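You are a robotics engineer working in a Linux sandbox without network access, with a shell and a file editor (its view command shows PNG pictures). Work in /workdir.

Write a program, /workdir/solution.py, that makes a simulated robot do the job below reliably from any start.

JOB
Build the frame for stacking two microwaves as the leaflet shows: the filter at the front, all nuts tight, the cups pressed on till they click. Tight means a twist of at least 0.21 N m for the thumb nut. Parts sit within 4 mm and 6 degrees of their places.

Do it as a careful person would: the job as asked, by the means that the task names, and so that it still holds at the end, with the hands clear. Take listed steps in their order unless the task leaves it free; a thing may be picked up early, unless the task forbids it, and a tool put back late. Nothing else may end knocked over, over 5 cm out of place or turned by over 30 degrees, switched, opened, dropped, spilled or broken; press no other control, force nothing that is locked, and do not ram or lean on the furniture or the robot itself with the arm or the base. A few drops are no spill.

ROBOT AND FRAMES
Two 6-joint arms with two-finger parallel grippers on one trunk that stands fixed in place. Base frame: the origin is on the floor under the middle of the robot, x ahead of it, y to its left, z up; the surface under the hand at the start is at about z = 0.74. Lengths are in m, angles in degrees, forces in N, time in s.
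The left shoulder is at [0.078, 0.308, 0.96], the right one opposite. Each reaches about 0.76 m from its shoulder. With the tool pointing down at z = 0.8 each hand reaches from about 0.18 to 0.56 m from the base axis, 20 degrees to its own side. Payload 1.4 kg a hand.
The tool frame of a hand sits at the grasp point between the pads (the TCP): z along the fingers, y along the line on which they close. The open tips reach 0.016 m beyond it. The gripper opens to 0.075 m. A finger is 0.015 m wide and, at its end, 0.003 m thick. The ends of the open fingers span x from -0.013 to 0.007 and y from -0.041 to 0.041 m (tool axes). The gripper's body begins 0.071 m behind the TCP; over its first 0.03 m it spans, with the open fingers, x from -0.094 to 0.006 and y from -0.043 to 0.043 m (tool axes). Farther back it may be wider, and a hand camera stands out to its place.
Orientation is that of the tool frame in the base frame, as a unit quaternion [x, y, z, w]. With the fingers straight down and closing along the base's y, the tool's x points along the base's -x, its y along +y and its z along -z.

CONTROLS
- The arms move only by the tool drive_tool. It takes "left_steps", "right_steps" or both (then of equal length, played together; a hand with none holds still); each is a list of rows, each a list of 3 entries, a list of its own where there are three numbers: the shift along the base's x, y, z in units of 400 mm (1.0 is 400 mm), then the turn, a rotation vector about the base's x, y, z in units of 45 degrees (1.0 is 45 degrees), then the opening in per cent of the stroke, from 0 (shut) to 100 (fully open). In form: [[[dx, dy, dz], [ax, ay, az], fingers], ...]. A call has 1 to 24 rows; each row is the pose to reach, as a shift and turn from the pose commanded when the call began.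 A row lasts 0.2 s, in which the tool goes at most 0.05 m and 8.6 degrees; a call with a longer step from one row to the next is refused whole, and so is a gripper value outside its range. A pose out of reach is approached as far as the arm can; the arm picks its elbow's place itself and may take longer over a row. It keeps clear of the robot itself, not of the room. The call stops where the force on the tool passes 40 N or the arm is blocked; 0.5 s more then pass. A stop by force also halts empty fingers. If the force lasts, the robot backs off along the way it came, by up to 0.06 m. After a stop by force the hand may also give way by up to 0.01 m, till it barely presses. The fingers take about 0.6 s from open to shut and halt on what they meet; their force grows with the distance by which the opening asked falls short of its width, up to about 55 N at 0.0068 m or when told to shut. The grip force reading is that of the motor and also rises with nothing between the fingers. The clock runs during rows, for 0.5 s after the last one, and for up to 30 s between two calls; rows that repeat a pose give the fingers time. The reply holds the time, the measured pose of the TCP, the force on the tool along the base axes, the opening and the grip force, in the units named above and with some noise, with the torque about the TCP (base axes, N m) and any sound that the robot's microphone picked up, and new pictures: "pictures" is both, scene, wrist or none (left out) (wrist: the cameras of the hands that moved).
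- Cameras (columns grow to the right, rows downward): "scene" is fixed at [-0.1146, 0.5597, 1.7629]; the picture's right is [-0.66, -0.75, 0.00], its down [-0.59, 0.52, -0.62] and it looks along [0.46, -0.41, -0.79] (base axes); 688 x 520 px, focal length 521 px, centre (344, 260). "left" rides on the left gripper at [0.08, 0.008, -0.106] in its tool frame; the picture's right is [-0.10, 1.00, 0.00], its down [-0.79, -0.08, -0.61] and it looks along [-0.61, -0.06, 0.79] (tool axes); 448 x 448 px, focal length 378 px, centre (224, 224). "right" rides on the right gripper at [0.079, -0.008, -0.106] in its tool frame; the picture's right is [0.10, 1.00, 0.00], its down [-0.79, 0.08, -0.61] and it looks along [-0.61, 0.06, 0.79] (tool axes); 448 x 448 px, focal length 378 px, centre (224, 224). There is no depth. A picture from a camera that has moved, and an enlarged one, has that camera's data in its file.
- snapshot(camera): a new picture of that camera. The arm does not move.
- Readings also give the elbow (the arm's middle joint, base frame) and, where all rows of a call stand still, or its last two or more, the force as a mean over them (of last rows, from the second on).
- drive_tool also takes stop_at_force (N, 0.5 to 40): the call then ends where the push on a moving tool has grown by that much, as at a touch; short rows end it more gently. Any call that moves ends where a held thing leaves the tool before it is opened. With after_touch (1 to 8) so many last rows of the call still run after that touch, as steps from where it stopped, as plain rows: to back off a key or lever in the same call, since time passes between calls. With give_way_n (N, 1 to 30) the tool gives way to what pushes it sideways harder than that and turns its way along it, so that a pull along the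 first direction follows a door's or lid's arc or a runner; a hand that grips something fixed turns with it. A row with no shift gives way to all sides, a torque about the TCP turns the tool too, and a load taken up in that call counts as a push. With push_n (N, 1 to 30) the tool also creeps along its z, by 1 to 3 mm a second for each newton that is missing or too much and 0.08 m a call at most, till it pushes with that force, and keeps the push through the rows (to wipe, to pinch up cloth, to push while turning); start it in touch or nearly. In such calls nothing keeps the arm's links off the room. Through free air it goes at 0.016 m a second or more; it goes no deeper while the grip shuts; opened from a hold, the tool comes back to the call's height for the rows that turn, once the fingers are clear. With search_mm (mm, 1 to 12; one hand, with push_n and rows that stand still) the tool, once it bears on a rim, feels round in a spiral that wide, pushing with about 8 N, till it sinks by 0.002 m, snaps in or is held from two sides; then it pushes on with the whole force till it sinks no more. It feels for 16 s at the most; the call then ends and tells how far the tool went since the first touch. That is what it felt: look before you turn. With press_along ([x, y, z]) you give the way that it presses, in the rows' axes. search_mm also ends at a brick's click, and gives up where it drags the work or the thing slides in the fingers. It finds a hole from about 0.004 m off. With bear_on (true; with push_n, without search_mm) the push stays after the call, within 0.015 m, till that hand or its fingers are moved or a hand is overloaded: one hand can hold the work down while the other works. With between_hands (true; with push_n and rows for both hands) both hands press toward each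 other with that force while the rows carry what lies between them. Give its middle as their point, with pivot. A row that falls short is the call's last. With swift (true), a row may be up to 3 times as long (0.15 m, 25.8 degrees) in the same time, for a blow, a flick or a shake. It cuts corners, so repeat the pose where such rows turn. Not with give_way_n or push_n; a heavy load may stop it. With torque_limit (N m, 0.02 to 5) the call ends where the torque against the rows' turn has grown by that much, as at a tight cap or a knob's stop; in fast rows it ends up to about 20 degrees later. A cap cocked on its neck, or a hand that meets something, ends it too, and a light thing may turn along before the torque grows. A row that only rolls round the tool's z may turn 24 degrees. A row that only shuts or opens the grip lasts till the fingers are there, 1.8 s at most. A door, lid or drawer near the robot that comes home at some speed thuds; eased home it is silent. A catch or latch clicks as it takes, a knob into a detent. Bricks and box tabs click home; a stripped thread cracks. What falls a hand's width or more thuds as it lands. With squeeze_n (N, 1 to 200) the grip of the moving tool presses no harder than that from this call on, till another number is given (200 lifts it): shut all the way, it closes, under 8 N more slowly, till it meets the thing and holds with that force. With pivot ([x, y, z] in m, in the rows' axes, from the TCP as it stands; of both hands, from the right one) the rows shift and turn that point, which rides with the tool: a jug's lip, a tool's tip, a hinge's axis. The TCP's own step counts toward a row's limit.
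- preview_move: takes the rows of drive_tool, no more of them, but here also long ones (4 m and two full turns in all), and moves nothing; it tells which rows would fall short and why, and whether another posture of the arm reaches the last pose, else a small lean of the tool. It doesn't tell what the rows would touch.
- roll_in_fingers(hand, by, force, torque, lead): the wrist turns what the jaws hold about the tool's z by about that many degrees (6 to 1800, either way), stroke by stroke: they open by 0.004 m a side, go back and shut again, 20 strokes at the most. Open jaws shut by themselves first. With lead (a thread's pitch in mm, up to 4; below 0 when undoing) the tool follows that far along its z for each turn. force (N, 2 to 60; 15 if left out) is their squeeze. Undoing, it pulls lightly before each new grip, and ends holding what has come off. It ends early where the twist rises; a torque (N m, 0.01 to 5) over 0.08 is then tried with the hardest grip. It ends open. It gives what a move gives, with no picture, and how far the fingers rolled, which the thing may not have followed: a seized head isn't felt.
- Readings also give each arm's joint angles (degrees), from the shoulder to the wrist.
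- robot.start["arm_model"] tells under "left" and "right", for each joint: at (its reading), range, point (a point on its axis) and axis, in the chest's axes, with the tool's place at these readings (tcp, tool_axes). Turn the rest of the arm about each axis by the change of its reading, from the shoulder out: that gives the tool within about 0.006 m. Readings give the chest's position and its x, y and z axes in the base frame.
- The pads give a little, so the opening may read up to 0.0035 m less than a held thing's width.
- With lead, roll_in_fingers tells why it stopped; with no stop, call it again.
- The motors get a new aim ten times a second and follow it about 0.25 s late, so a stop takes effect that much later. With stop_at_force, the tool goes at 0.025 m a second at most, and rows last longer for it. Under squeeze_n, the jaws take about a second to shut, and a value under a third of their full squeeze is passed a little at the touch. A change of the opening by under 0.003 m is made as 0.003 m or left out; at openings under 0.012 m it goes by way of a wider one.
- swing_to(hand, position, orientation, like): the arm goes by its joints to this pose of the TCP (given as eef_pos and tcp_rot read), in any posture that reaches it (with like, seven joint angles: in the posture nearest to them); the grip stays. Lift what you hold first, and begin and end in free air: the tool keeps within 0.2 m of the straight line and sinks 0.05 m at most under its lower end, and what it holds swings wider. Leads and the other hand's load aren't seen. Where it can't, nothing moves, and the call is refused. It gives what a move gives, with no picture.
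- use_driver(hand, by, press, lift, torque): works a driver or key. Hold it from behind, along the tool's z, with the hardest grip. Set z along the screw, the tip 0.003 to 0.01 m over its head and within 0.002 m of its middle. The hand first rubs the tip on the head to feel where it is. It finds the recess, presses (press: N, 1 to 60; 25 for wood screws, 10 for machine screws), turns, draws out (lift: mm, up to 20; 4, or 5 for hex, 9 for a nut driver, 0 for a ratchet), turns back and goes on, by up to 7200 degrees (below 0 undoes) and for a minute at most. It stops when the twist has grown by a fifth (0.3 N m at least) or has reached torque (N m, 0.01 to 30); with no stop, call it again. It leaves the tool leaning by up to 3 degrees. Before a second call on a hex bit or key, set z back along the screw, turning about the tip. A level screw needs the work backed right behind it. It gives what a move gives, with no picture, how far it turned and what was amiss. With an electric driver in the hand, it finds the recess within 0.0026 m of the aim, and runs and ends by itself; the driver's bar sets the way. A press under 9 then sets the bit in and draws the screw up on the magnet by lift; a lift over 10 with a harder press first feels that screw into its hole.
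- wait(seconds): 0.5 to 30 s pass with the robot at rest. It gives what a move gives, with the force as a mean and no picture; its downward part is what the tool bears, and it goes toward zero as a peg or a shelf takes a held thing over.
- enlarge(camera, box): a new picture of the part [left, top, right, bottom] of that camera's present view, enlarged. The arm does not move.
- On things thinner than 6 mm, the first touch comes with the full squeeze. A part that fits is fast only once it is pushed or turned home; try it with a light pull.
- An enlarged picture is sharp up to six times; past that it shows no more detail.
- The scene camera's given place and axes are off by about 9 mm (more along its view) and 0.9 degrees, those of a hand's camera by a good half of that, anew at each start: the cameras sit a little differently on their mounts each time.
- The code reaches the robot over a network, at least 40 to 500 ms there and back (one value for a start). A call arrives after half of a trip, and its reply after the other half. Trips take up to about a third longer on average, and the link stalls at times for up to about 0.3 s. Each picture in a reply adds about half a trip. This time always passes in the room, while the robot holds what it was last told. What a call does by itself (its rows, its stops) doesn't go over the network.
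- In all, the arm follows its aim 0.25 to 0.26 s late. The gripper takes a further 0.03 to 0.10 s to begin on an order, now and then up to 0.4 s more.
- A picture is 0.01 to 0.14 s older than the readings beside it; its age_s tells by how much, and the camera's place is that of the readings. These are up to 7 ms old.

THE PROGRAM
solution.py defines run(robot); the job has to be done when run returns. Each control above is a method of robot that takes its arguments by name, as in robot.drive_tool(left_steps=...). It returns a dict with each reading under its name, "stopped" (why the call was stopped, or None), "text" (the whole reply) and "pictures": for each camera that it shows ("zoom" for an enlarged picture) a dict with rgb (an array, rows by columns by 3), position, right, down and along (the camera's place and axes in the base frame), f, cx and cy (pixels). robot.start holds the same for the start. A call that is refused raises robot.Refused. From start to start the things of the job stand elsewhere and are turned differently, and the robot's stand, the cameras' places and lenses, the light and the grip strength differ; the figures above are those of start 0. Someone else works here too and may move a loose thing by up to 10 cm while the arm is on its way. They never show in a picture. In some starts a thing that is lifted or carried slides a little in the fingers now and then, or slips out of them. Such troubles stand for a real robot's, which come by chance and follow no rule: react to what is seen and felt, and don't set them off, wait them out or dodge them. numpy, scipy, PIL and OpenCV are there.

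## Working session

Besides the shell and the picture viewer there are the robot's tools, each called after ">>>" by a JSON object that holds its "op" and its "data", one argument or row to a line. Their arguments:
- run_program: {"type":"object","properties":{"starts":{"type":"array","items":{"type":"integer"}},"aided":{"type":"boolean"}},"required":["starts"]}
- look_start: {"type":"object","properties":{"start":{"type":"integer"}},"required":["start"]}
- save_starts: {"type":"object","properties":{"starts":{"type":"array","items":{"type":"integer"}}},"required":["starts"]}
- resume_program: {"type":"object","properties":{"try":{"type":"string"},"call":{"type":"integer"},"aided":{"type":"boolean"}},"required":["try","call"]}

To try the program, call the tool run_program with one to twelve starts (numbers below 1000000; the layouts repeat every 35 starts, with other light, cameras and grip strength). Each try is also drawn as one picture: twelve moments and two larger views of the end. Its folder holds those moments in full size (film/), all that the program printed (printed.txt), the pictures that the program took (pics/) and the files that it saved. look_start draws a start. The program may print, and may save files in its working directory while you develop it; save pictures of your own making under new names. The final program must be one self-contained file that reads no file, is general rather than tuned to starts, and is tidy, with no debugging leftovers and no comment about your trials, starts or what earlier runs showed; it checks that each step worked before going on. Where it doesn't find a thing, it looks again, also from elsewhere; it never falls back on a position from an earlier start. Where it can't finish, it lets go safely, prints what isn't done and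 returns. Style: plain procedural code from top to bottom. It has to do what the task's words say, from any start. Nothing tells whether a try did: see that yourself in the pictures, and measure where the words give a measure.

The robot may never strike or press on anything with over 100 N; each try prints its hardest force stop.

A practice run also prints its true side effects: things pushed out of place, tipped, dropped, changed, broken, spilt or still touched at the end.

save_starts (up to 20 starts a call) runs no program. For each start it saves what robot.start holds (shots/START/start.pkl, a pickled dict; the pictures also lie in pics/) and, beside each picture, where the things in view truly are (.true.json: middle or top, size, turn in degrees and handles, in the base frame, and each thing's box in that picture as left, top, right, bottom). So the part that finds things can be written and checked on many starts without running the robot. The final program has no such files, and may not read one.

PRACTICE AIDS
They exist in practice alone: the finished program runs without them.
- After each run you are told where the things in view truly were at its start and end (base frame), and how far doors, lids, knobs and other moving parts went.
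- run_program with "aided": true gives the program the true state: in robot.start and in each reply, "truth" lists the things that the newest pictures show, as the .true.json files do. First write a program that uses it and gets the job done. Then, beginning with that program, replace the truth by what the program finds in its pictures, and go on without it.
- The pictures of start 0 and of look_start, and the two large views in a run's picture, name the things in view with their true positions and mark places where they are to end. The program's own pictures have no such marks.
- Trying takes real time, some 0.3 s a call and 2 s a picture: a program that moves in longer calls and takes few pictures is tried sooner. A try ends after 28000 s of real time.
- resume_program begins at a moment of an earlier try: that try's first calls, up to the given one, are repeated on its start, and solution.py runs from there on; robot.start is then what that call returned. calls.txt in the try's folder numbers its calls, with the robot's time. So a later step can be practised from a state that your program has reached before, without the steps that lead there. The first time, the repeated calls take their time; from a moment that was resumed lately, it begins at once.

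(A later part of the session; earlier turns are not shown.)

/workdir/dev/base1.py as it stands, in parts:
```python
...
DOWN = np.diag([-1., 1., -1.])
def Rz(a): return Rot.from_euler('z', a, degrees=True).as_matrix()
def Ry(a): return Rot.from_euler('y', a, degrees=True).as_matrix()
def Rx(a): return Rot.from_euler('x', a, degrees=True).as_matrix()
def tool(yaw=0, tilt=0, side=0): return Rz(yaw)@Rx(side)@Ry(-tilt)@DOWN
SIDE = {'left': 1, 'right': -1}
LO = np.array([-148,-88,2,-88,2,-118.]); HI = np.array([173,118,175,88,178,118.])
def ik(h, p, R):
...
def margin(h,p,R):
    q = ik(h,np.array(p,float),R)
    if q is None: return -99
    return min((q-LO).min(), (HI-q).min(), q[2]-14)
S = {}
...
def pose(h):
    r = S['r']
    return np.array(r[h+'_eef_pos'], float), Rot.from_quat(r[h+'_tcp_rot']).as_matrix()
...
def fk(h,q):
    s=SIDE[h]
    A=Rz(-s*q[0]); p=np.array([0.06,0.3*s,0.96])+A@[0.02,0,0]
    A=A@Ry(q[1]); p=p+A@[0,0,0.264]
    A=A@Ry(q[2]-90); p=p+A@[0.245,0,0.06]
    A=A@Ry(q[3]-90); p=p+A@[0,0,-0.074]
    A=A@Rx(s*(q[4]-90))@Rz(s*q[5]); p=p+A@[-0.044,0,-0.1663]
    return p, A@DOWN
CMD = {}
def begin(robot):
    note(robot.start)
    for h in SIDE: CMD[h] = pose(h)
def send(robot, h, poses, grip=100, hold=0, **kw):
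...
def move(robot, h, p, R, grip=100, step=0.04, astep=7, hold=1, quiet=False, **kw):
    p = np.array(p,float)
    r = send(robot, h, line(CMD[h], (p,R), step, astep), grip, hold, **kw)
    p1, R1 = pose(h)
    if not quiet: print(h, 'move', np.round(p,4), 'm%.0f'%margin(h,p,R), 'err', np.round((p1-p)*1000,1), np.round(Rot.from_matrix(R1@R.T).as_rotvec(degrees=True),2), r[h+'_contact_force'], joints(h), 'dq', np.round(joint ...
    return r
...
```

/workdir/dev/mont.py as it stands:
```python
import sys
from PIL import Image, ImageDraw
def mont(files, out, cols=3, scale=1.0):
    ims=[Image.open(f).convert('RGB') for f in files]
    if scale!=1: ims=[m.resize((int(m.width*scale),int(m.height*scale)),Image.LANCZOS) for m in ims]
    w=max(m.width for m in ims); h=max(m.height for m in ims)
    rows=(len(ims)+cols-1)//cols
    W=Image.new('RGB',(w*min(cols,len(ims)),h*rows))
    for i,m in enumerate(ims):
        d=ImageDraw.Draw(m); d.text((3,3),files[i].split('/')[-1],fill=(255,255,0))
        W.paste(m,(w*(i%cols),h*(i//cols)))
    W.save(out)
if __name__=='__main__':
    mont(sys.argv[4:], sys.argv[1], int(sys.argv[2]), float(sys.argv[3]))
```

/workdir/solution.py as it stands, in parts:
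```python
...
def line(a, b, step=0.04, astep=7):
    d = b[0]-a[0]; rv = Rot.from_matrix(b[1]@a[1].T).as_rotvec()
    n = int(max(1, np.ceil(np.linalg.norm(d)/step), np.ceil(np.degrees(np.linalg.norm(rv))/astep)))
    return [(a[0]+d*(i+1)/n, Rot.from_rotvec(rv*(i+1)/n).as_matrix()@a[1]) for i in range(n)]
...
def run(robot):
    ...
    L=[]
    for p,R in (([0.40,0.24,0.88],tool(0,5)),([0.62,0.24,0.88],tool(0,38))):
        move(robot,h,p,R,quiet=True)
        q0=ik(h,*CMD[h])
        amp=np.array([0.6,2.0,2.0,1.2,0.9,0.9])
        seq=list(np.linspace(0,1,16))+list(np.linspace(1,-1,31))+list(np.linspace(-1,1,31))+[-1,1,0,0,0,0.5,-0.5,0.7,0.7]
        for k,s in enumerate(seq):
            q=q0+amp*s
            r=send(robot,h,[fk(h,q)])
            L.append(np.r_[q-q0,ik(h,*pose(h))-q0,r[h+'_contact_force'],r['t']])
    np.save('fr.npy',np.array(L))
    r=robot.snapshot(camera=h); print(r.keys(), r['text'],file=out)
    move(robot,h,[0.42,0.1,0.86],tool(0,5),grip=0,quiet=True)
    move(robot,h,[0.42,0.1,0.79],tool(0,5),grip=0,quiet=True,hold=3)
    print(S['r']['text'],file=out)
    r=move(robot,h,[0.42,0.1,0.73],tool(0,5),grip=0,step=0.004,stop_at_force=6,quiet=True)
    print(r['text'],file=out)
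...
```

View /workdir/m.png

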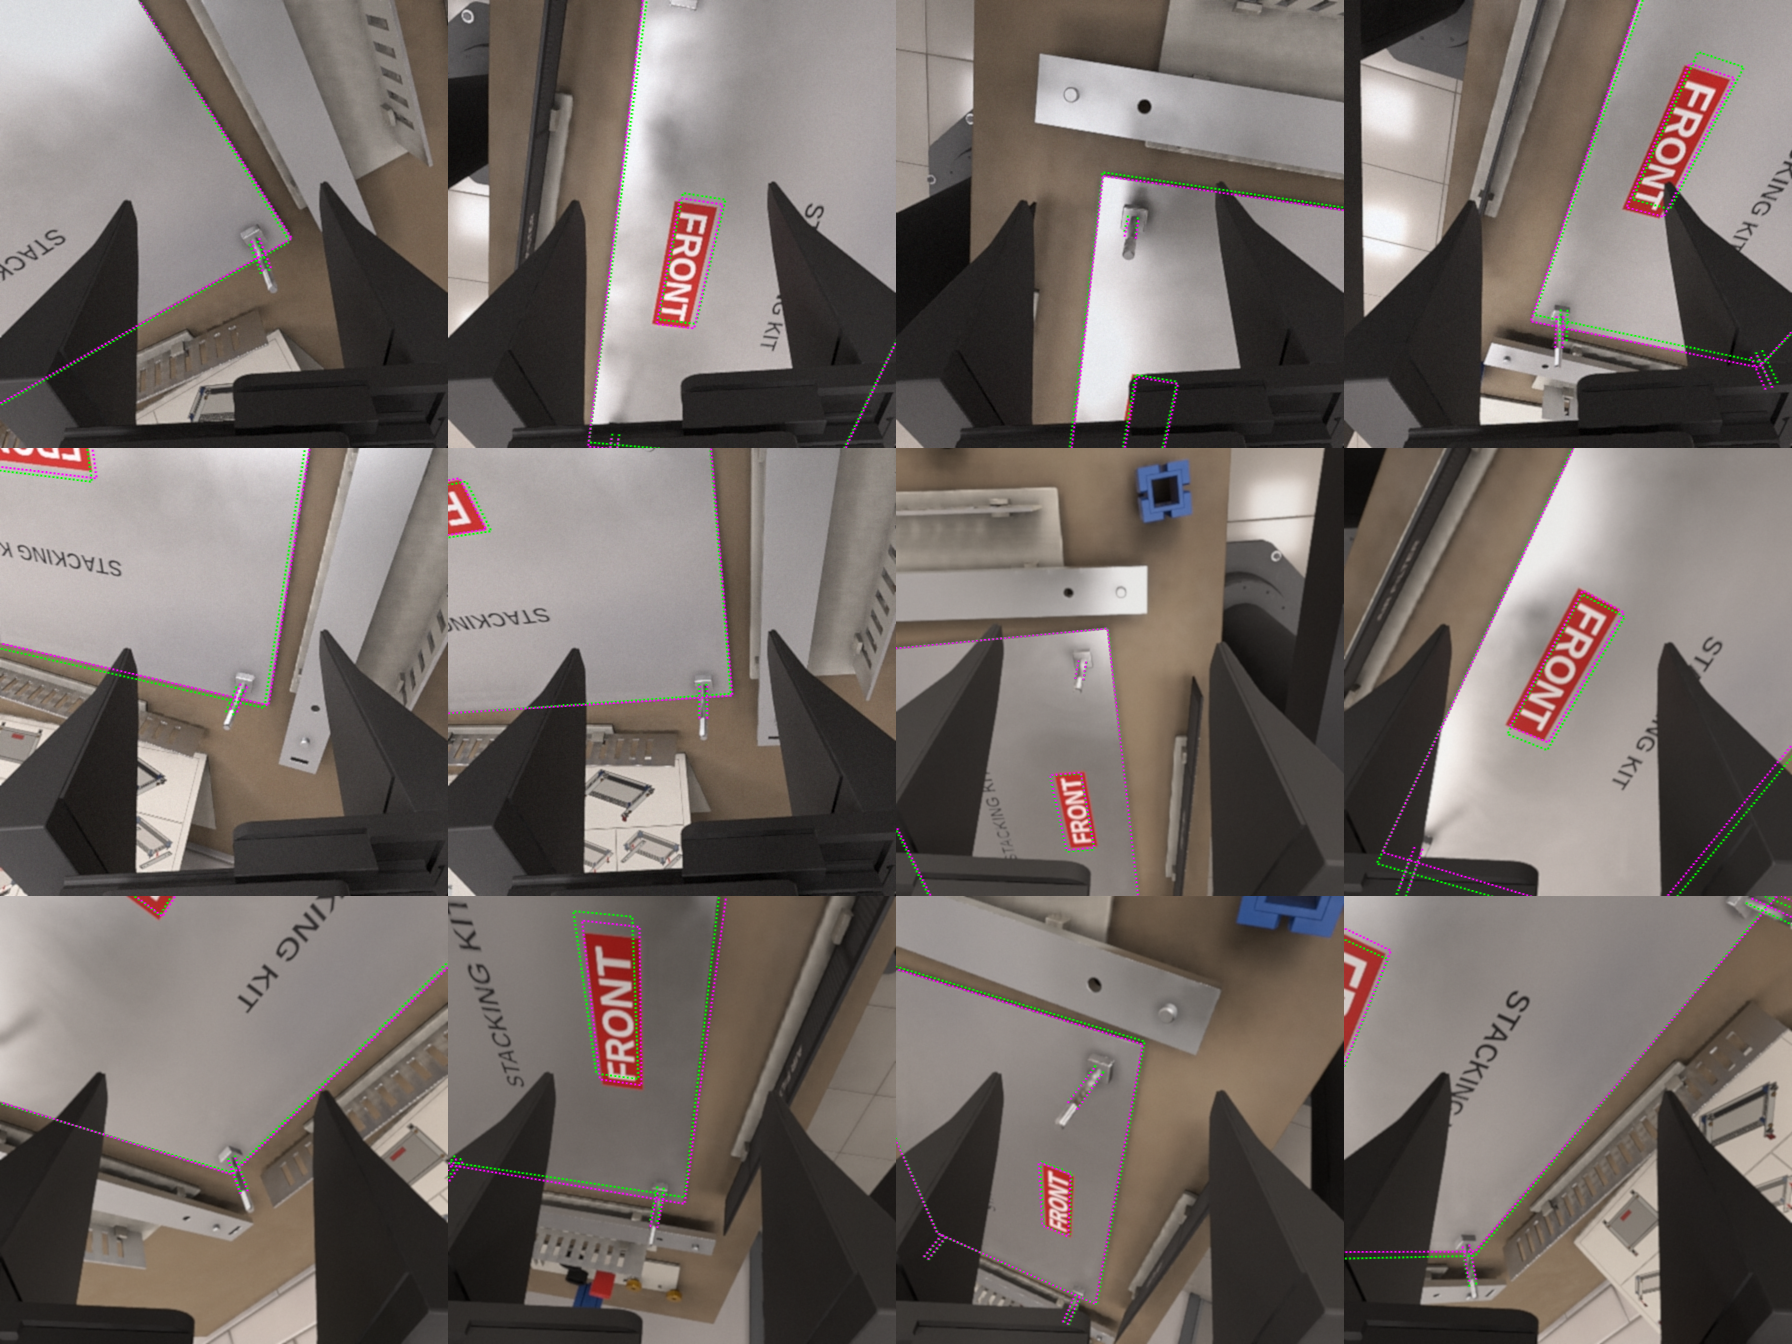

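```bash
cd /workdir; sed -i 's/r=send(robot,h,\[fk(h,q)\])/r=send(robot,h,line(CMD[h],fk(h,q)))/' solution.py
cat > /tmp/plot.py <<'EOF'
import numpy as np, cv2, sys
L=np.load(sys.argv[1]+'/fr.npy'); n=len(L)//2
im=np.full((600,1800,3),255,np.uint8)
for k in range(2):
    A=L[k*n:(k+1)*n]
    for j in range(6):
        s=130/np.abs(A[:,j]).max()
        P=np.c_[300*j+150+A[:,j]*s,300*k+150-A[:,6+j]*s].astype(np.int32)
        cv2.line(im,(300*j+20,300*k+280),(300*j+280,300*k+20),(200,200,200))
        cv2.polylines(im,[P[:78]],False,(255,0,0))
        for i,p in enumerate(P): cv2.circle(im,(int(p[0]),int(p[1])),2 if i<78 else 4,(0,0,0) if i<78 else (0,0,255),-1 if i<78 else 1)
        cv2.putText(im,'J%d amp %.1f'%(j,130/s),(300*j+5,300*k+20),0,0.5,(0,0,0))
cv2.imwrite('/workdir/m.png',im)
EOF
```

```text
(no output)
```

>>> {"op": "run_program", "data": {
  "starts": [0],
  "aided": true
}}

```text
start 0: the program ran to its end; ended at 171 s after 199 calls; force stops 0; side effects: stack plate is still touched; picture: runs/008_start0/film.png
truly, at the start (base frame, m): stacking plate middle [0.495, 0.01, 0.781], turned -89.0 degrees; air filter middle [0.263, 0.022, 0.772], turned -94.0 degrees; short vent panel middle [0.488, 0.4, 0.772], turned 0.0 degrees; top rail middle [0.497, 0.325, 0.768], turned -90.0 degrees; rear stop middle [0.444, 0.512, 0.772], turned -13.0 degrees; corner pillar middle [0.485, 0.642, 0.765], turned 26.0 degrees; corner pillar middle [0.642, 0.497, 0.765], turned -77.0 degrees; long vent panel middle [0.706, -0.015, 0.772], turned -93.0 degrees; short vent panel middle [0.506, -0.382, 0.772], turned -2.0 degrees; top rail middle [0.518, -0.307, 0.768], turned -92.0 degrees; rear stop middle [0.259, -0.616, 0.764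], turned -58.0 degrees; corner pillar middle [0.284, -0.382, 0.765], turned 95.0 degrees; corner pillar middle [0.461, -0.655, 0.765], turned 165.0 degrees; thumb nut middle [0.318, 0.565, 0.755], turned -48.0 degrees; foot cup middle [0.502, 0.556, 0.757], turned -90.0 degrees; thumb nut middle [0.394, 0.549, 0.755], turned 10.0 degrees
truly, at the end (base frame, m): stacking plate middle [0.495, 0.01, 0.781], turned -89.0 degrees; air filter middle [0.263, 0.022, 0.772], turned -94.0 degrees; short vent panel middle [0.488, 0.4, 0.772], turned 0.0 degrees; top rail middle [0.497, 0.325, 0.768], turned -90.0 degrees; rear stop middle [0.444, 0.512, 0.772], turned -13.0 degrees; corner pillar middle [0.485, 0.642, 0.765], turned 26.0 degrees; corner pillar middle [0.642, 0.497, 0.765], turned -77.0 degrees; long vent panel middle [0.706, -0.015, 0.772], turned -93.0 degrees; short vent panel middle [0.506, -0.382, 0.772], turned -2.0 degrees; top rail middle [0.518, -0.307, 0.768], turned -92.0 degrees; rear stop middle [0.259, -0.616, 0.764], turned -58.0 degrees; corner pillar middle [0.284, -0.382, 0.765], turned 95.0 degrees; corner pillar middle [0.461, -0.655, 0.765], turned 165.0 degrees; thumb nut middle [0.318, 0.565, 0.755], turned -48.0 degrees; foot cup middle [0.502, 0.556, 0.757], turned -90.0 degrees; thumb nut middle [0.394, 0.549, 0.755], turned 10.0 degrees
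!! stopped in row 13 (left hand): the force on the tool changed by as much as was asked; the commanded pose now lies on the row's line, as far along as the tool got []
```

```bash
cd /workdir; R=$(ls -d runs/* | tail -1); grep -v '^right\|^chest' $R/log.txt; python3 /tmp/plot.py $R
```

```text
dict_keys(['stopped', 'text', 'taken', 'truth', 'pictures']) taken
t: 146.8
left_eef_pos: [0.424, 0.0995, 0.7948]
left_tcp_rot: [0.001, 0.999, -0.001, 0.048]
left_contact_force: [-1.2, -0.8, -0.1]
left_mean force: [-0.51, 0.8, 0.9]
left_wrist_torque: [0.04, 0.01, -0.05]
left_opening: 0.0
left_gripper_force: 42.4
left_joint angles: [27.1, 44.8, 0.0, 84.5, 45.7, 92.4, 26.8]
left_elbow: [0.2429, 0.206, 1.1472]
left joints allow a turn about the tool's z of: [150.0, -90.0]
t: 150.0
left_eef_pos: [0.4237, 0.0996, 0.7627]
left_tcp_rot: [0.001, 0.999, 0.0, 0.046]
left_contact_force: [0.2, 0.1, 1.0]
left_wrist_torque: [0.02, 0.03, -0.04]
left_opening: 0.0
left_gripper_force: 42.2
left_joint angles: [27.1, 48.5, 0.0, 86.1, 40.8, 92.5, 26.9]
left_elbow: [0.2541, 0.2008, 1.1349]
left joints allow a turn about the tool's z of: [150.0, -90.0]
stopped in row 13 (left hand): the force on the tool changed by as much as was asked; the commanded pose now lies on the row's line, as far along as the tool got
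[0.4237, 0.0996, 0.7627] [0.4, -0.1, 0.4]
[0.4237, 0.0996, 0.7626] [0.5, -0.1, 0.4]
[0.4198, 0.1021, 0.7949] [0.1, -0.5, -1.4]
[0.402 0.235 0.78 ] [0.4067, 0.2333, 0.783] [2.2, -0.1, -0.7] None
[0.394 0.235 0.78 ] [0.3977, 0.2336, 0.7832] [2.3, 0.0, -0.6] None
[0.386 0.235 0.78 ] [0.3895, 0.2333, 0.7838] [-1.2, 0.3, -0.3] None
[0.378 0.235 0.78 ] [0.3818, 0.2331, 0.7839] [2.5, 0.4, -0.8] None
[0.37  0.235 0.78 ] [0.3736, 0.2336, 0.7842] [2.3, -0.3, -1.4] None
[0.362 0.235 0.78 ] [0.3716, 0.2334, 0.785] [3.2, 0.6, -0.3] None
[0.354 0.235 0.78 ] [0.3717, 0.2331, 0.7856] [4.8, 0.2, -0.8] None
[0.346 0.235 0.78 ] [0.3726, 0.233, 0.7864] [5.5, 1.5, -1.4] None
[0.338 0.235 0.78 ] [0.3733, 0.2326, 0.7876] [6.8, 1.9, -2.8] None
[0.33  0.235 0.78 ] [0.374, 0.2324, 0.7889] [8.0, 1.5, -2.5] None
[0.322 0.235 0.78 ] [0.3746, 0.2325, 0.7908] [8.3, 2.4, -1.8] None
[0.314 0.235 0.78 ] [0.3751, 0.2321, 0.7924] [10.6, 1.3, -3.3] None
[{'name': 'stacking plate', 'centre': [0.495, 0.01, 0.781], 'size': [0.52, 0.32, 0.083], 'yaw': -89.0, 'tilt': 0, 'foot_top_z': [0.74, 0.823]}]
```

View /workdir/m.png

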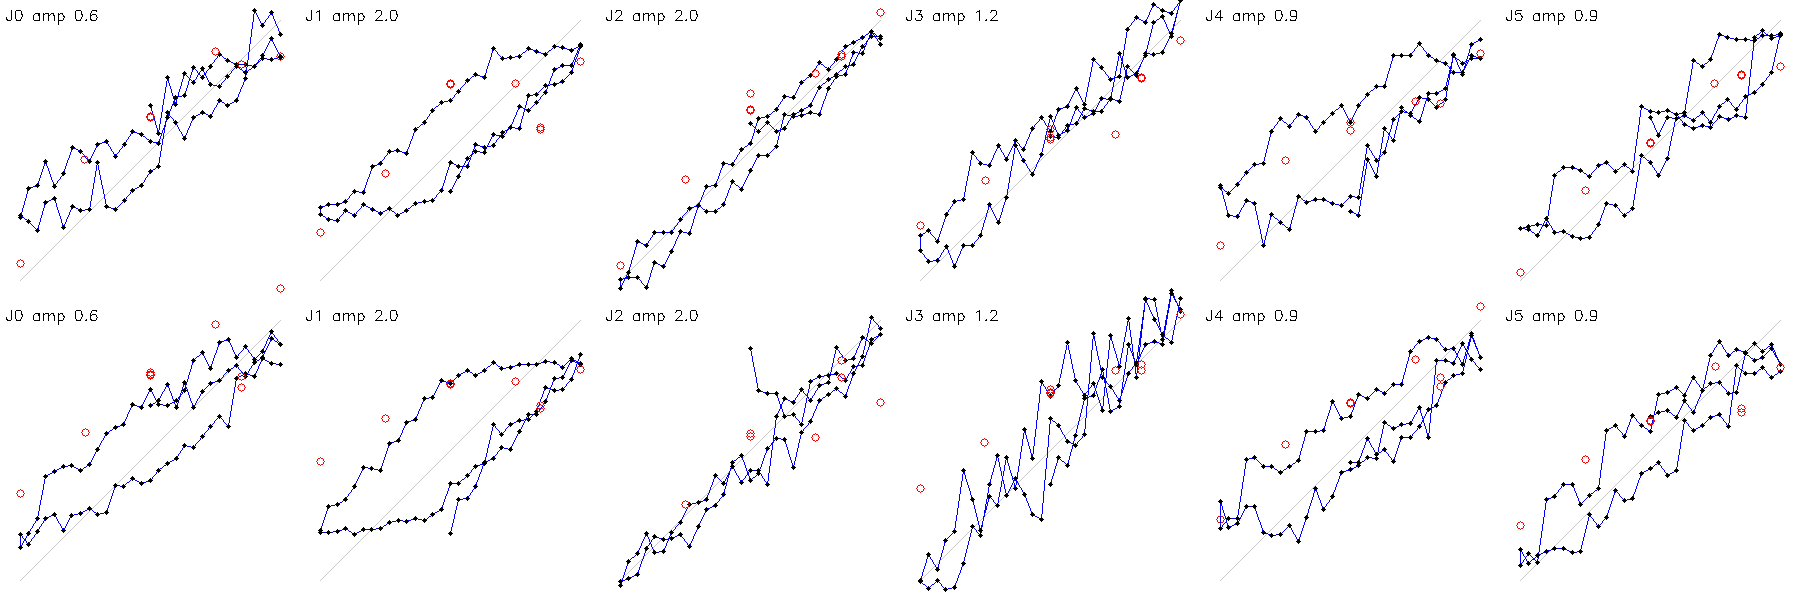

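```bash
cd /workdir; cat dev/base1.py > solution.py; cat >> solution.py <<'EOF'
def run(robot):
    begin(robot)
    h='left'
    out=open('log.txt','w')
    def show(tag):
        p,R=pose(h); r=S['r']
        print(tag,'err',np.round((p-CMD[h][0])*1000,1),np.round(Rot.from_matrix(R@CMD[h][1].T).as_rotvec(degrees=True),2),'p',np.round(p*1000,1),r[h+'_contact_force'],r['stopped'] or '',file=out)
    R=tool(0,5); p=np.array([0.42,0.15,0.88])
    move(robot,h,p,R,quiet=True); show('start')
    for i in range(10):
        send(robot,h,[(p+[0,0,1e-5*(i%2)],R)]); show('tiny')
    for i in range(10):
        send(robot,h,[(p+[0,0,3e-4*(i%2)],R)]); show('0.3')
    for i in range(8):
        send(robot,h,[(p+[0,0,0.01],R),(p+[0,0,0.01],R),(p+[0,0,0.005],R),(p,R)],hold=i%2*3); show('down10')
    for i in range(12):
        move(robot,h,CMD[h][0]-[0,0,0.002],R,quiet=True,hold=0); show('dz2')
    move(robot,h,[0.30,0.235,0.88],tool(0,40),grip=0,quiet=True)
    move(robot,h,[0.33,0.24,0.80],tool(0,45),grip=0,quiet=True)
    move(robot,h,[0.41,0.24,0.90],tool(0,45),grip=100,quiet=True)
    move(robot,h,[0.31,0.24,0.88],tool(0,45),grip=100,quiet=True)
    move(robot,h,[0.372,0.236,0.785],tool(0,45),grip=100,quiet=True,hold=3)
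    move(robot,h,CMD[h][0],tool(0,45),grip=0,quiet=True,hold=6); show('grip %s'%S['r']['left_opening'])
    robot.snapshot(camera=h)
    for i in range(14):
        r=move(robot,h,CMD[h][0]-[0.0,0.012,0.0],tool(0,45),grip=0,quiet=True,hold=1); show('pull')
        if r['stopped']: break
    r=robot.snapshot(camera=h)
    print([t for t in r['truth'] if 'plate' in t['name']],file=out)
    out.close()
EOF
```

```text
(no output)
```

>>> {"op": "run_program", "data": {
  "starts": [0],
  "aided": true
}}

```text
start 0: the program ran to its end; ended at 65 s after 63 calls; force stops 0; side effects: stack plate is still touched; picture: runs/009_start0/film.png
truly, at the start (base frame, m): stacking plate middle [0.495, 0.01, 0.781], turned -89.0 degrees; air filter middle [0.263, 0.022, 0.772], turned -94.0 degrees; short vent panel middle [0.488, 0.4, 0.772], turned 0.0 degrees; top rail middle [0.497, 0.325, 0.768], turned -90.0 degrees; rear stop middle [0.444, 0.512, 0.772], turned -13.0 degrees; corner pillar middle [0.485, 0.642, 0.765], turned 26.0 degrees; corner pillar middle [0.642, 0.497, 0.765], turned -77.0 degrees; long vent panel middle [0.706, -0.015, 0.772], turned -93.0 degrees; short vent panel middle [0.506, -0.382, 0.772], turned -2.0 degrees; top rail middle [0.518, -0.307, 0.768], turned -92.0 degrees; rear stop middle [0.259, -0.616, 0.764], turned -58.0 degrees; corner pillar middle [0.284, -0.382, 0.765], turned 95.0 degrees; corner pillar middle [0.461, -0.655, 0.765], turned 165.0 degrees; thumb nut middle [0.318, 0.565, 0.755], turned -48.0 degrees; foot cup middle [0.502, 0.556, 0.757], turned -90.0 degrees; thumb nut middle [0.394, 0.549, 0.755], turned 10.0 degrees
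truly, at the end (base frame, m): stacking plate middle [0.49, -0.005, 0.781], turned -86.0 degrees; air filter middle [0.263, 0.022, 0.772], turned -94.0 degrees; short vent panel middle [0.488, 0.4, 0.772], turned 0.0 degrees; top rail middle [0.497, 0.325, 0.768], turned -90.0 degrees; rear stop middle [0.444, 0.512, 0.772], turned -13.0 degrees; corner pillar middle [0.485, 0.642, 0.765], turned 26.0 degrees; corner pillar middle [0.642, 0.497, 0.765], turned -77.0 degrees; long vent panel middle [0.706, -0.015, 0.772], turned -93.0 degrees; short vent panel middle [0.507, -0.382, 0.772], turned -2.0 degrees; top rail middle [0.518, -0.308, 0.768], turned -92.0 degrees; rear stop middle [0.259, -0.616, 0.764], turned -58.0 degrees; corner pillar middle [0.284, -0.382, 0.765], turned 95.0 degrees; corner pillar middle [0.461, -0.655, 0.765], turned 165.0 degrees; thumb nut middle [0.318, 0.565, 0.755], turned -48.0 degrees; foot cup middle [0.502, 0.556, 0.757], turned -90.0 degrees; thumb nut middle [0.394, 0.549, 0.755], turned 10.0 degrees
!! None ["left hand out of reach, approached as far as the arm can: row 2 (row 2: the arm would meet the robot's body; short by 0.014 m and 1.0 degrees)"]
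```

```bash
cd /workdir; R=$(ls -d runs/* | tail -1); cat $R/log.txt
```

```text
start err [-1.8 -0.2  0.8] [-0.33 -0.04 -0.24] p [418.2 149.8 880.8] [-3.2, 1.3, 0.1] 
tiny err [-1.8 -0.2  0.9] [-0.33 -0.04 -0.24] p [418.2 149.8 880.9] [-3.3, 1.2, -1.8] 
tiny err [-1.8 -0.3  0.9] [-0.33 -0.04 -0.24] p [418.2 149.7 880.9] [-3.7, 1.0, -0.2] 
tiny err [-1.7 -0.3  0.9] [-0.33 -0.04 -0.24] p [418.3 149.7 880.9] [-3.0, 0.9, -0.3] 
tiny err [-1.7 -0.3  0.9] [-0.33 -0.04 -0.24] p [418.3 149.7 880.9] [-3.2, 1.3, 0.3] 
tiny err [-1.7 -0.3  0.9] [-0.33 -0.04 -0.24] p [418.3 149.7 880.9] [-3.4, 1.0, 0.8] 
tiny err [-1.6 -0.3  0.9] [-0.33 -0.04 -0.24] p [418.4 149.7 880.9] [-2.5, 1.1, -1.6] 
tiny err [-1.6 -0.3  0.9] [-0.33 -0.04 -0.24] p [418.4 149.7 880.9] [-2.7, 1.7, 0.2] 
tiny err [-1.6 -0.3  0.9] [-0.33 -0.04 -0.24] p [418.4 149.7 880.9] [-2.7, 1.1, -0.8] 
tiny err [-1.5 -0.4  0.9] [-0.34 -0.04 -0.13] p [418.5 149.6 880.9] [-1.3, 1.7, -0.8] 
tiny err [-1.5 -0.4  0.9] [-0.34 -0.04 -0.13] p [418.5 149.6 880.9] [-3.0, 1.7, -0.5] 
0.3 err [-1.5 -0.4  0.9] [-0.34 -0.04 -0.13] p [418.5 149.6 880.9] [-1.9, 0.9, 0.2] 
0.3 err [-1.1 -0.2  0.8] [-0.34 -0.04 -0.13] p [418.9 149.8 881.1] [-2.1, 1.2, -1.1] 
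0.3 err [-1.  -0.1  1. ] [-0.34 -0.04 -0.13] p [419.  149.9 881. ] [-2.7, 0.9, -0.2] 
0.3 err [-1.1 -0.4  0.8] [-0.34 -0.04 -0.13] p [418.9 149.6 881.1] [-2.1, 1.1, 0.0] 
0.3 err [-1.1 -0.4  1.1] [-0.34 -0.04 -0.13] p [418.9 149.6 881.1] [-2.0, 1.2, -0.5] 
0.3 err [-1.1 -0.4  0.8] [-0.34 -0.04 -0.13] p [418.9 149.6 881.1] [-1.5, -0.5, 0.0] 
0.3 err [-1.5 -0.2  1.2] [-0.34 -0.04 -0.13] p [418.5 149.8 881.2] [-2.5, 1.0, -0.1] 
0.3 err [-1.3 -0.4  1.5] [-0.34 -0.04 -0.13] p [418.7 149.6 881.8] [-3.1, 1.5, -0.8] 
0.3 err [-1.2 -0.4  1.8] [-0.34 -0.04 -0.13] p [418.8 149.6 881.8] [-2.9, 0.8, -0.4] 
0.3 err [-1.2 -0.4  1.5] [-0.34 -0.04 -0.13] p [418.8 149.6 881.8] [-2.2, 0.6, -0.1] 
down10 err [ 1.3 -0.6  5.3] [-0.45 -0.27 -0.13] p [421.3 149.4 885.3] [-3.1, 0.6, 0.7] 
down10 err [ 2.7 -1.7  5.3] [-0.45 -0.73 -0.13] p [422.7 148.3 885.3] [-0.5, 0.7, 0.2] 
down10 err [ 2.  -1.4  5. ] [-0.34 -0.5  -0.13] p [422.  148.6 885. ] [-0.1, 0.1, 1.5] 
down10 err [ 2.7 -1.7  6.9] [-0.45 -0.62 -0.13] p [422.7 148.3 886.9] [0.7, 0.7, 1.3] 
down10 err [ 2.4 -1.1  5.5] [-0.34 -0.39 -0.01] p [422.4 148.9 885.5] [0.0, 0.6, 1.4] 
down10 err [ 1.6 -1.5  4.2] [-0.34 -0.39 -0.13] p [421.6 148.5 884.2] [0.4, 0.3, 1.1] 
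down10 err [ 0.8 -0.4  3.3] [-0.34 -0.16 -0.01] p [420.8 149.6 883.3] [2.3, -1.0, 0.7] 
down10 err [ 0.5 -1.3  3.1] [-0.34 -0.16 -0.13] p [420.5 148.7 883.1] [0.4, 0.4, 1.1] 
dz2 err [ 0.2 -1.1  3.9] [-0.34 -0.16 -0.13] p [420.2 148.9 881.9] [0.6, -0.2, 0.5] 
dz2 err [ 1.1 -1.   5.1] [-0.46 -0.39 -0.02] p [421.1 149.  881.1] [0.2, 0.3, 1.2] 
dz2 err [ 1.  -1.2  5.7] [-0.45 -0.39 -0.13] p [421.  148.8 879.7] [-0.1, -0.2, 1.4] 
dz2 err [ 0.8 -1.4  5.4] [-0.45 -0.39 -0.13] p [420.8 148.6 877.4] [-0.5, 0.7, 1.2] 
dz2 err [ 1.4 -1.   6.1] [-0.46 -0.5  -0.02] p [421.4 149.  876.1] [0.0, 0.4, 1.4] 
dz2 err [ 1.4 -1.   6.2] [-0.46 -0.39 -0.02] p [421.4 149.  874.2] [-0.1, 0.5, 2.0] 
dz2 err [ 1.8 -1.   6.1] [-0.46 -0.5  -0.02] p [421.8 149.  872.1] [0.6, 0.6, 1.1] 
dz2 err [ 1.3 -0.8  5.9] [-0.46 -0.39 -0.02] p [421.3 149.2 869.9] [1.3, -0.2, 0.8] 
dz2 err [ 1.7 -1.3  6.4] [-0.46 -0.39 -0.02] p [421.7 148.7 868.4] [-0.1, -0.3, 1.5] 
dz2 err [ 2.  -1.7  7.6] [-0.45 -0.5  -0.13] p [422.  148.3 867.6] [-0.8, 0.2, 1.5] 
dz2 err [ 0.7 -1.   5.6] [-0.46 -0.27 -0.02] p [420.7 149.  863.6] [0.4, 0.4, 0.2] 
dz2 err [ 1.7 -1.3  5.8] [-0.46 -0.39 -0.02] p [421.7 148.7 861.8] [2.0, -0.4, 0.3] 
grip 0.0073 err [-16.5  -3.4  39.9] [-0.41  2.44  0.08] p [355.5 232.6 824.9] [-2.9, 1.0, 3.1] 
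pull err [-16.9   5.7  39.8] [0.02 2.69 1.74] p [355.1 229.7 824.8] [-2.5, 6.0, 1.3] 
pull err [-16.8  15.3  39.1] [1.57 2.65 4.  ] p [355.2 227.3 824.1] [-1.5, 9.3, 1.6] 
pull err [-16.9  26.1  38.3] [3.43 2.35 5.51] p [355.1 226.1 823.3] [-1.4, 12.2, 2.5] 
pull err [-16.7  36.6  37.6] [5.43 2.31 6.97] p [355.3 224.6 822.6] [-0.4, 14.6, 3.0] 
pull err [-16.8  47.3  36.8] [7.4  2.07 8.53] p [355.2 223.3 821.8] [0.8, 17.4, 1.6] 
pull err [-16.6  57.9  36.1] [ 9.58  2.09 10.19] p [355.4 221.9 821.1] [2.7, 19.7, 0.6] 
pull err [-16.3  68.9  35.7] [11.28  1.86 11.52] p [355.7 220.9 820.7] [3.2, 22.8, 0.1] 
pull err [-19.4  77.6  34.6] [13.42  1.83 12.41] p [352.6 217.6 819.6] [1.3, 22.2, 0.8] 
pull err [-21.9  86.1  34.3] [15.38  1.96 12.85] p [350.1 214.1 819.3] [1.9, 23.9, -0.8] 
pull err [-23.4  95.3  33.6] [17.53  2.19 13.13] p [348.6 211.3 818.6] [0.8, 25.8, 0.3] 
pull err [-25.8 103.5  33.5] [19.15  2.58 13.18] p [346.2 207.5 818.5] [1.2, 25.8, 0.8] 
pull err [-28.9 109.7  33. ] [20.85  3.33 12.77] p [343.1 201.7 818. ] [0.4, 26.3, 0.9] 
pull err [-29.7 119.2  32.8] [22.99  3.82 12.77] p [342.3 199.2 817.8] [-0.6, 31.1, 3.9] 
pull err [-31.1 128.2  32.4] [24.94  4.38 12.71] p [340.9 196.2 817.4] [0.3, 30.4, 2.7] 
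[{'name': 'stacking plate', 'centre': [0.49, -0.005, 0.781], 'size': [0.52, 0.32, 0.083], 'yaw': -86.0, 'tilt': 0, 'foot_top_z': [0.74, 0.823]}]
```

```bash
cd /workdir; cat > /tmp/t.py <<'EOF'
exec(open('/workdir/dev/base1.py').read())
import warnings; warnings.simplefilter('ignore')
def mg(h,p,R):
    q=ik(h,np.array(p,float),R)
    if q is None or np.isnan(q).any(): return -99
    return min((q-LO).min(),(HI-q).min(),q[2]-22)
# tool: closing axis ~x; lean phi about closing axis (towards -y positive), theta forward tilt about panel length
for z in (0.79,0.84):
  for dy in (0.0,0.1,0.2,0.3,0.4):
    row=[]
    for x in (0.54,0.57,0.6,0.625,0.66,0.69,0.72):
        best=None
        for th in range(0,70,2):
            for flip in (90,-90):
                for phi in sorted(range(-60,61,5),key=abs):
                    R=Ry(-th)@Rx(-phi)@Rz(flip)@DOWN
                    if mg('left',[x,0.3-dy,z],R)>2: best=(th,phi,flip); break
                if best: break
            if best: break
        row.append('%15s'%str(best))
    print(z,dy,*row)
EOF
python3 /tmp/t.py
```

```text
0.79 0.0      (0, 0, 90)      (0, 0, 90)      (4, 0, 90)     (10, 0, 90)     (18, 0, 90)    (24, -5, 90)    (32, -5, 90)
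0.79 0.1      (0, 0, 90)      (0, 0, 90)    (2, 35, -90)    (8, 35, -90)     (18, 0, 90)   (24, 30, -90)   (32, 25, -90)
0.79 0.2      (0, 0, 90)      (0, 5, 90)    (0, 55, -90)    (6, 60, -90)   (18, 45, -90)   (28, 30, -90)   (36, 35, -90)
0.79 0.3     (0, 10, 90)     (0, 25, 90)    (0, 60, -90)   (10, 60, -90)   (22, 55, -90)   (34, 45, -90)   (46, 40, -90)
0.79 0.4    (0, 50, -90)    (0, 60, -90)   (12, 60, -90)   (22, 60, -90)   (38, 55, -90)   (54, 50, -90)            None
0.84 0.0      (0, 0, 90)      (0, 0, 90)      (6, 0, 90)     (12, 0, 90)     (20, 0, 90)    (26, -5, 90)     (34, 0, 90)
0.84 0.1      (0, 0, 90)      (0, 0, 90)     (4, 20, 90)   (10, 35, -90)     (20, 0, 90)   (26, 25, -90)   (34, 20, -90)
0.84 0.2      (0, 0, 90)     (0, 15, 90)     (0, 55, 90)    (8, 60, -90)   (20, 40, -90)   (28, 40, -90)   (38, 30, -90)
0.84 0.3     (0, 15, 90)     (0, 30, 90)     (0, 55, 90)   (10, 60, -90)   (22, 60, -90)   (34, 50, -90)   (46, 40, -90)
0.84 0.4    (0, 50, -90)    (2, 60, -90)   (14, 60, -90)   (22, 60, -90)   (38, 55, -90)   (52, 50, -90)            None
```

```bash
cd /workdir; cat dev/base1.py > solution.py; cat >> solution.py <<'EOF'
def jmove(robot,h,p,R,grip=100,hold=4):
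    q0=ik(h,*CMD[h]); q1=ik(h,np.array(p,float),R)
    if margin(h,p,R)<1: print('bad',h,p,margin(h,p,R)); return
    n=2
    while True:
        P=[fk(h,q0+(q1-q0)*i/n) for i in range(n+1)]
        if all(len(line(P[i],P[i+1],0.045,8))==1 for i in range(n)): break
        n+=1
    return send(robot,h,P[1:],grip,hold)
def run(robot):
    begin(robot)
    D=[]
    def shot(h,tag):
        pic=robot.snapshot(camera=h)['pictures'][h]
        D.append(dict(h=h,tag=tag,pic=pic,r={k:v for k,v in S['r'].items() if k not in('pictures','text')}))
    jmove(robot,'right',[0.40,-0.13,1.03],tool(90,52),grip=0)
    for yaw,g in ((0,100),(-90,100),(90,100),(-90,0),(0,0)):
        jmove(robot,'left',[0.40,0.17,0.93],tool(yaw,0),grip=g,hold=6)
        shot('right','g'); 
    jmove(robot,'left',[0.40,0.25,0.93],tool(0,0),grip=0,hold=6)
    for g in (0,20,40,60,80,100):
        for h in SIDE:
            send(robot,h,[CMD[h]],g,5); shot(h,'open')
    jmove(robot,'right',[0.3,-0.4,0.97],tool(0,10))
    for p,R in (([0.60,0.14,0.86],tool(-10,15)),([0.64,0.14,0.86],tool(-60,25,-25)),([0.40,0.40,0.86],tool(60,0)),([0.45,0.36,0.85],tool(-70,-10)),([0.26,0.16,0.87],tool(-90,0,10)),([0.26,0.16,0.87],tool(-120,0,10))):
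        jmove(robot,'left',p,R); shot('left','part')
        robot.enlarge(camera='left',box=[124,74,324,274])
    pickle.dump(D,open('d.pkl','wb'))
EOF
```

```text
(no output)
```

>>> {"op": "run_program", "data": {
  "starts": [1]
}}

```text
start 1: the program ran to its end; ended at 79 s after 55 calls; force stops 0; side effects: none; picture: runs/010_start1/film.png
truly, at the start (base frame, m): stacking plate middle [0.438, 0.003, 0.781], turned -86.0 degrees; air filter middle [0.215, 0.063, 0.772], turned -95.0 degrees; short vent panel middle [0.492, 0.398, 0.772], turned -2.0 degrees; top rail middle [0.497, 0.322, 0.768], turned -92.0 degrees; rear stop middle [0.77, 0.434, 0.764], turned 3.0 degrees; corner pillar middle [0.219, 0.579, 0.765], turned -117.0 degrees; corner pillar middle [0.315, 0.467, 0.773], turned 24.0 degrees; long vent panel middle [0.662, -0.039, 0.772], turned -92.0 degrees; short vent panel middle [0.466, -0.396, 0.772], turned -2.0 degrees; top rail middle [0.478, -0.321, 0.768], turned -92.0 degrees; rear stop middle [0.222, -0.556, 0.764], turned -29.0 degrees; corner pillar middle [0.489, -0.636, 0.765], turned -14.0 degrees; corner pillar middle [0.311, -0.641, 0.765], turned -34.0 degrees; thumb nut middle [0.298, 0.537, 0.755], turned -90.0 degrees; foot cup middle [0.442, 0.543, 0.757], turned 24.0 degrees; thumb nut middle [0.369, 0.555, 0.755], turned 13.0 degrees
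truly, at the end (base frame, m): stacking plate middle [0.438, 0.003, 0.781], turned -86.0 degrees; air filter middle [0.215, 0.063, 0.772], turned -95.0 degrees; short vent panel middle [0.492, 0.398, 0.772], turned -2.0 degrees; top rail middle [0.497, 0.322, 0.768], turned -92.0 degrees; rear stop middle [0.77, 0.434, 0.764], turned 3.0 degrees; corner pillar middle [0.219, 0.579, 0.765], turned -117.0 degrees; corner pillar middle [0.315, 0.467, 0.773], turned 24.0 degrees; long vent panel middle [0.662, -0.039, 0.772], turned -92.0 degrees; short vent panel middle [0.466, -0.396, 0.772], turned -2.0 degrees; top rail middle [0.478, -0.321, 0.768], turned -92.0 degrees; rear stop middle [0.222, -0.556, 0.764], turned -29.0 degrees; corner pillar middle [0.489, -0.636, 0.765], turned -14.0 degrees; corner pillar middle [0.311, -0.641, 0.765], turned -34.0 degrees; thumb nut middle [0.298, 0.537, 0.755], turned -90.0 degrees; foot cup middle [0.442, 0.543, 0.757], turned 24.0 degrees; thumb nut middle [0.369, 0.555, 0.755], turned 13.0 degrees
bad left [0.6, 0.14, 0.86] -99
bad left [0.64, 0.14, 0.86] -99
```

```bash
cd /workdir; R=$(ls -d runs/* | tail -1); echo $R;  python3 dev/mont.py m.png 4 1 $(ls $R/pics/*.png | sed -n '4,8p;9p;15p;19p;21,$p')
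```

```text
runs/010_start1
```

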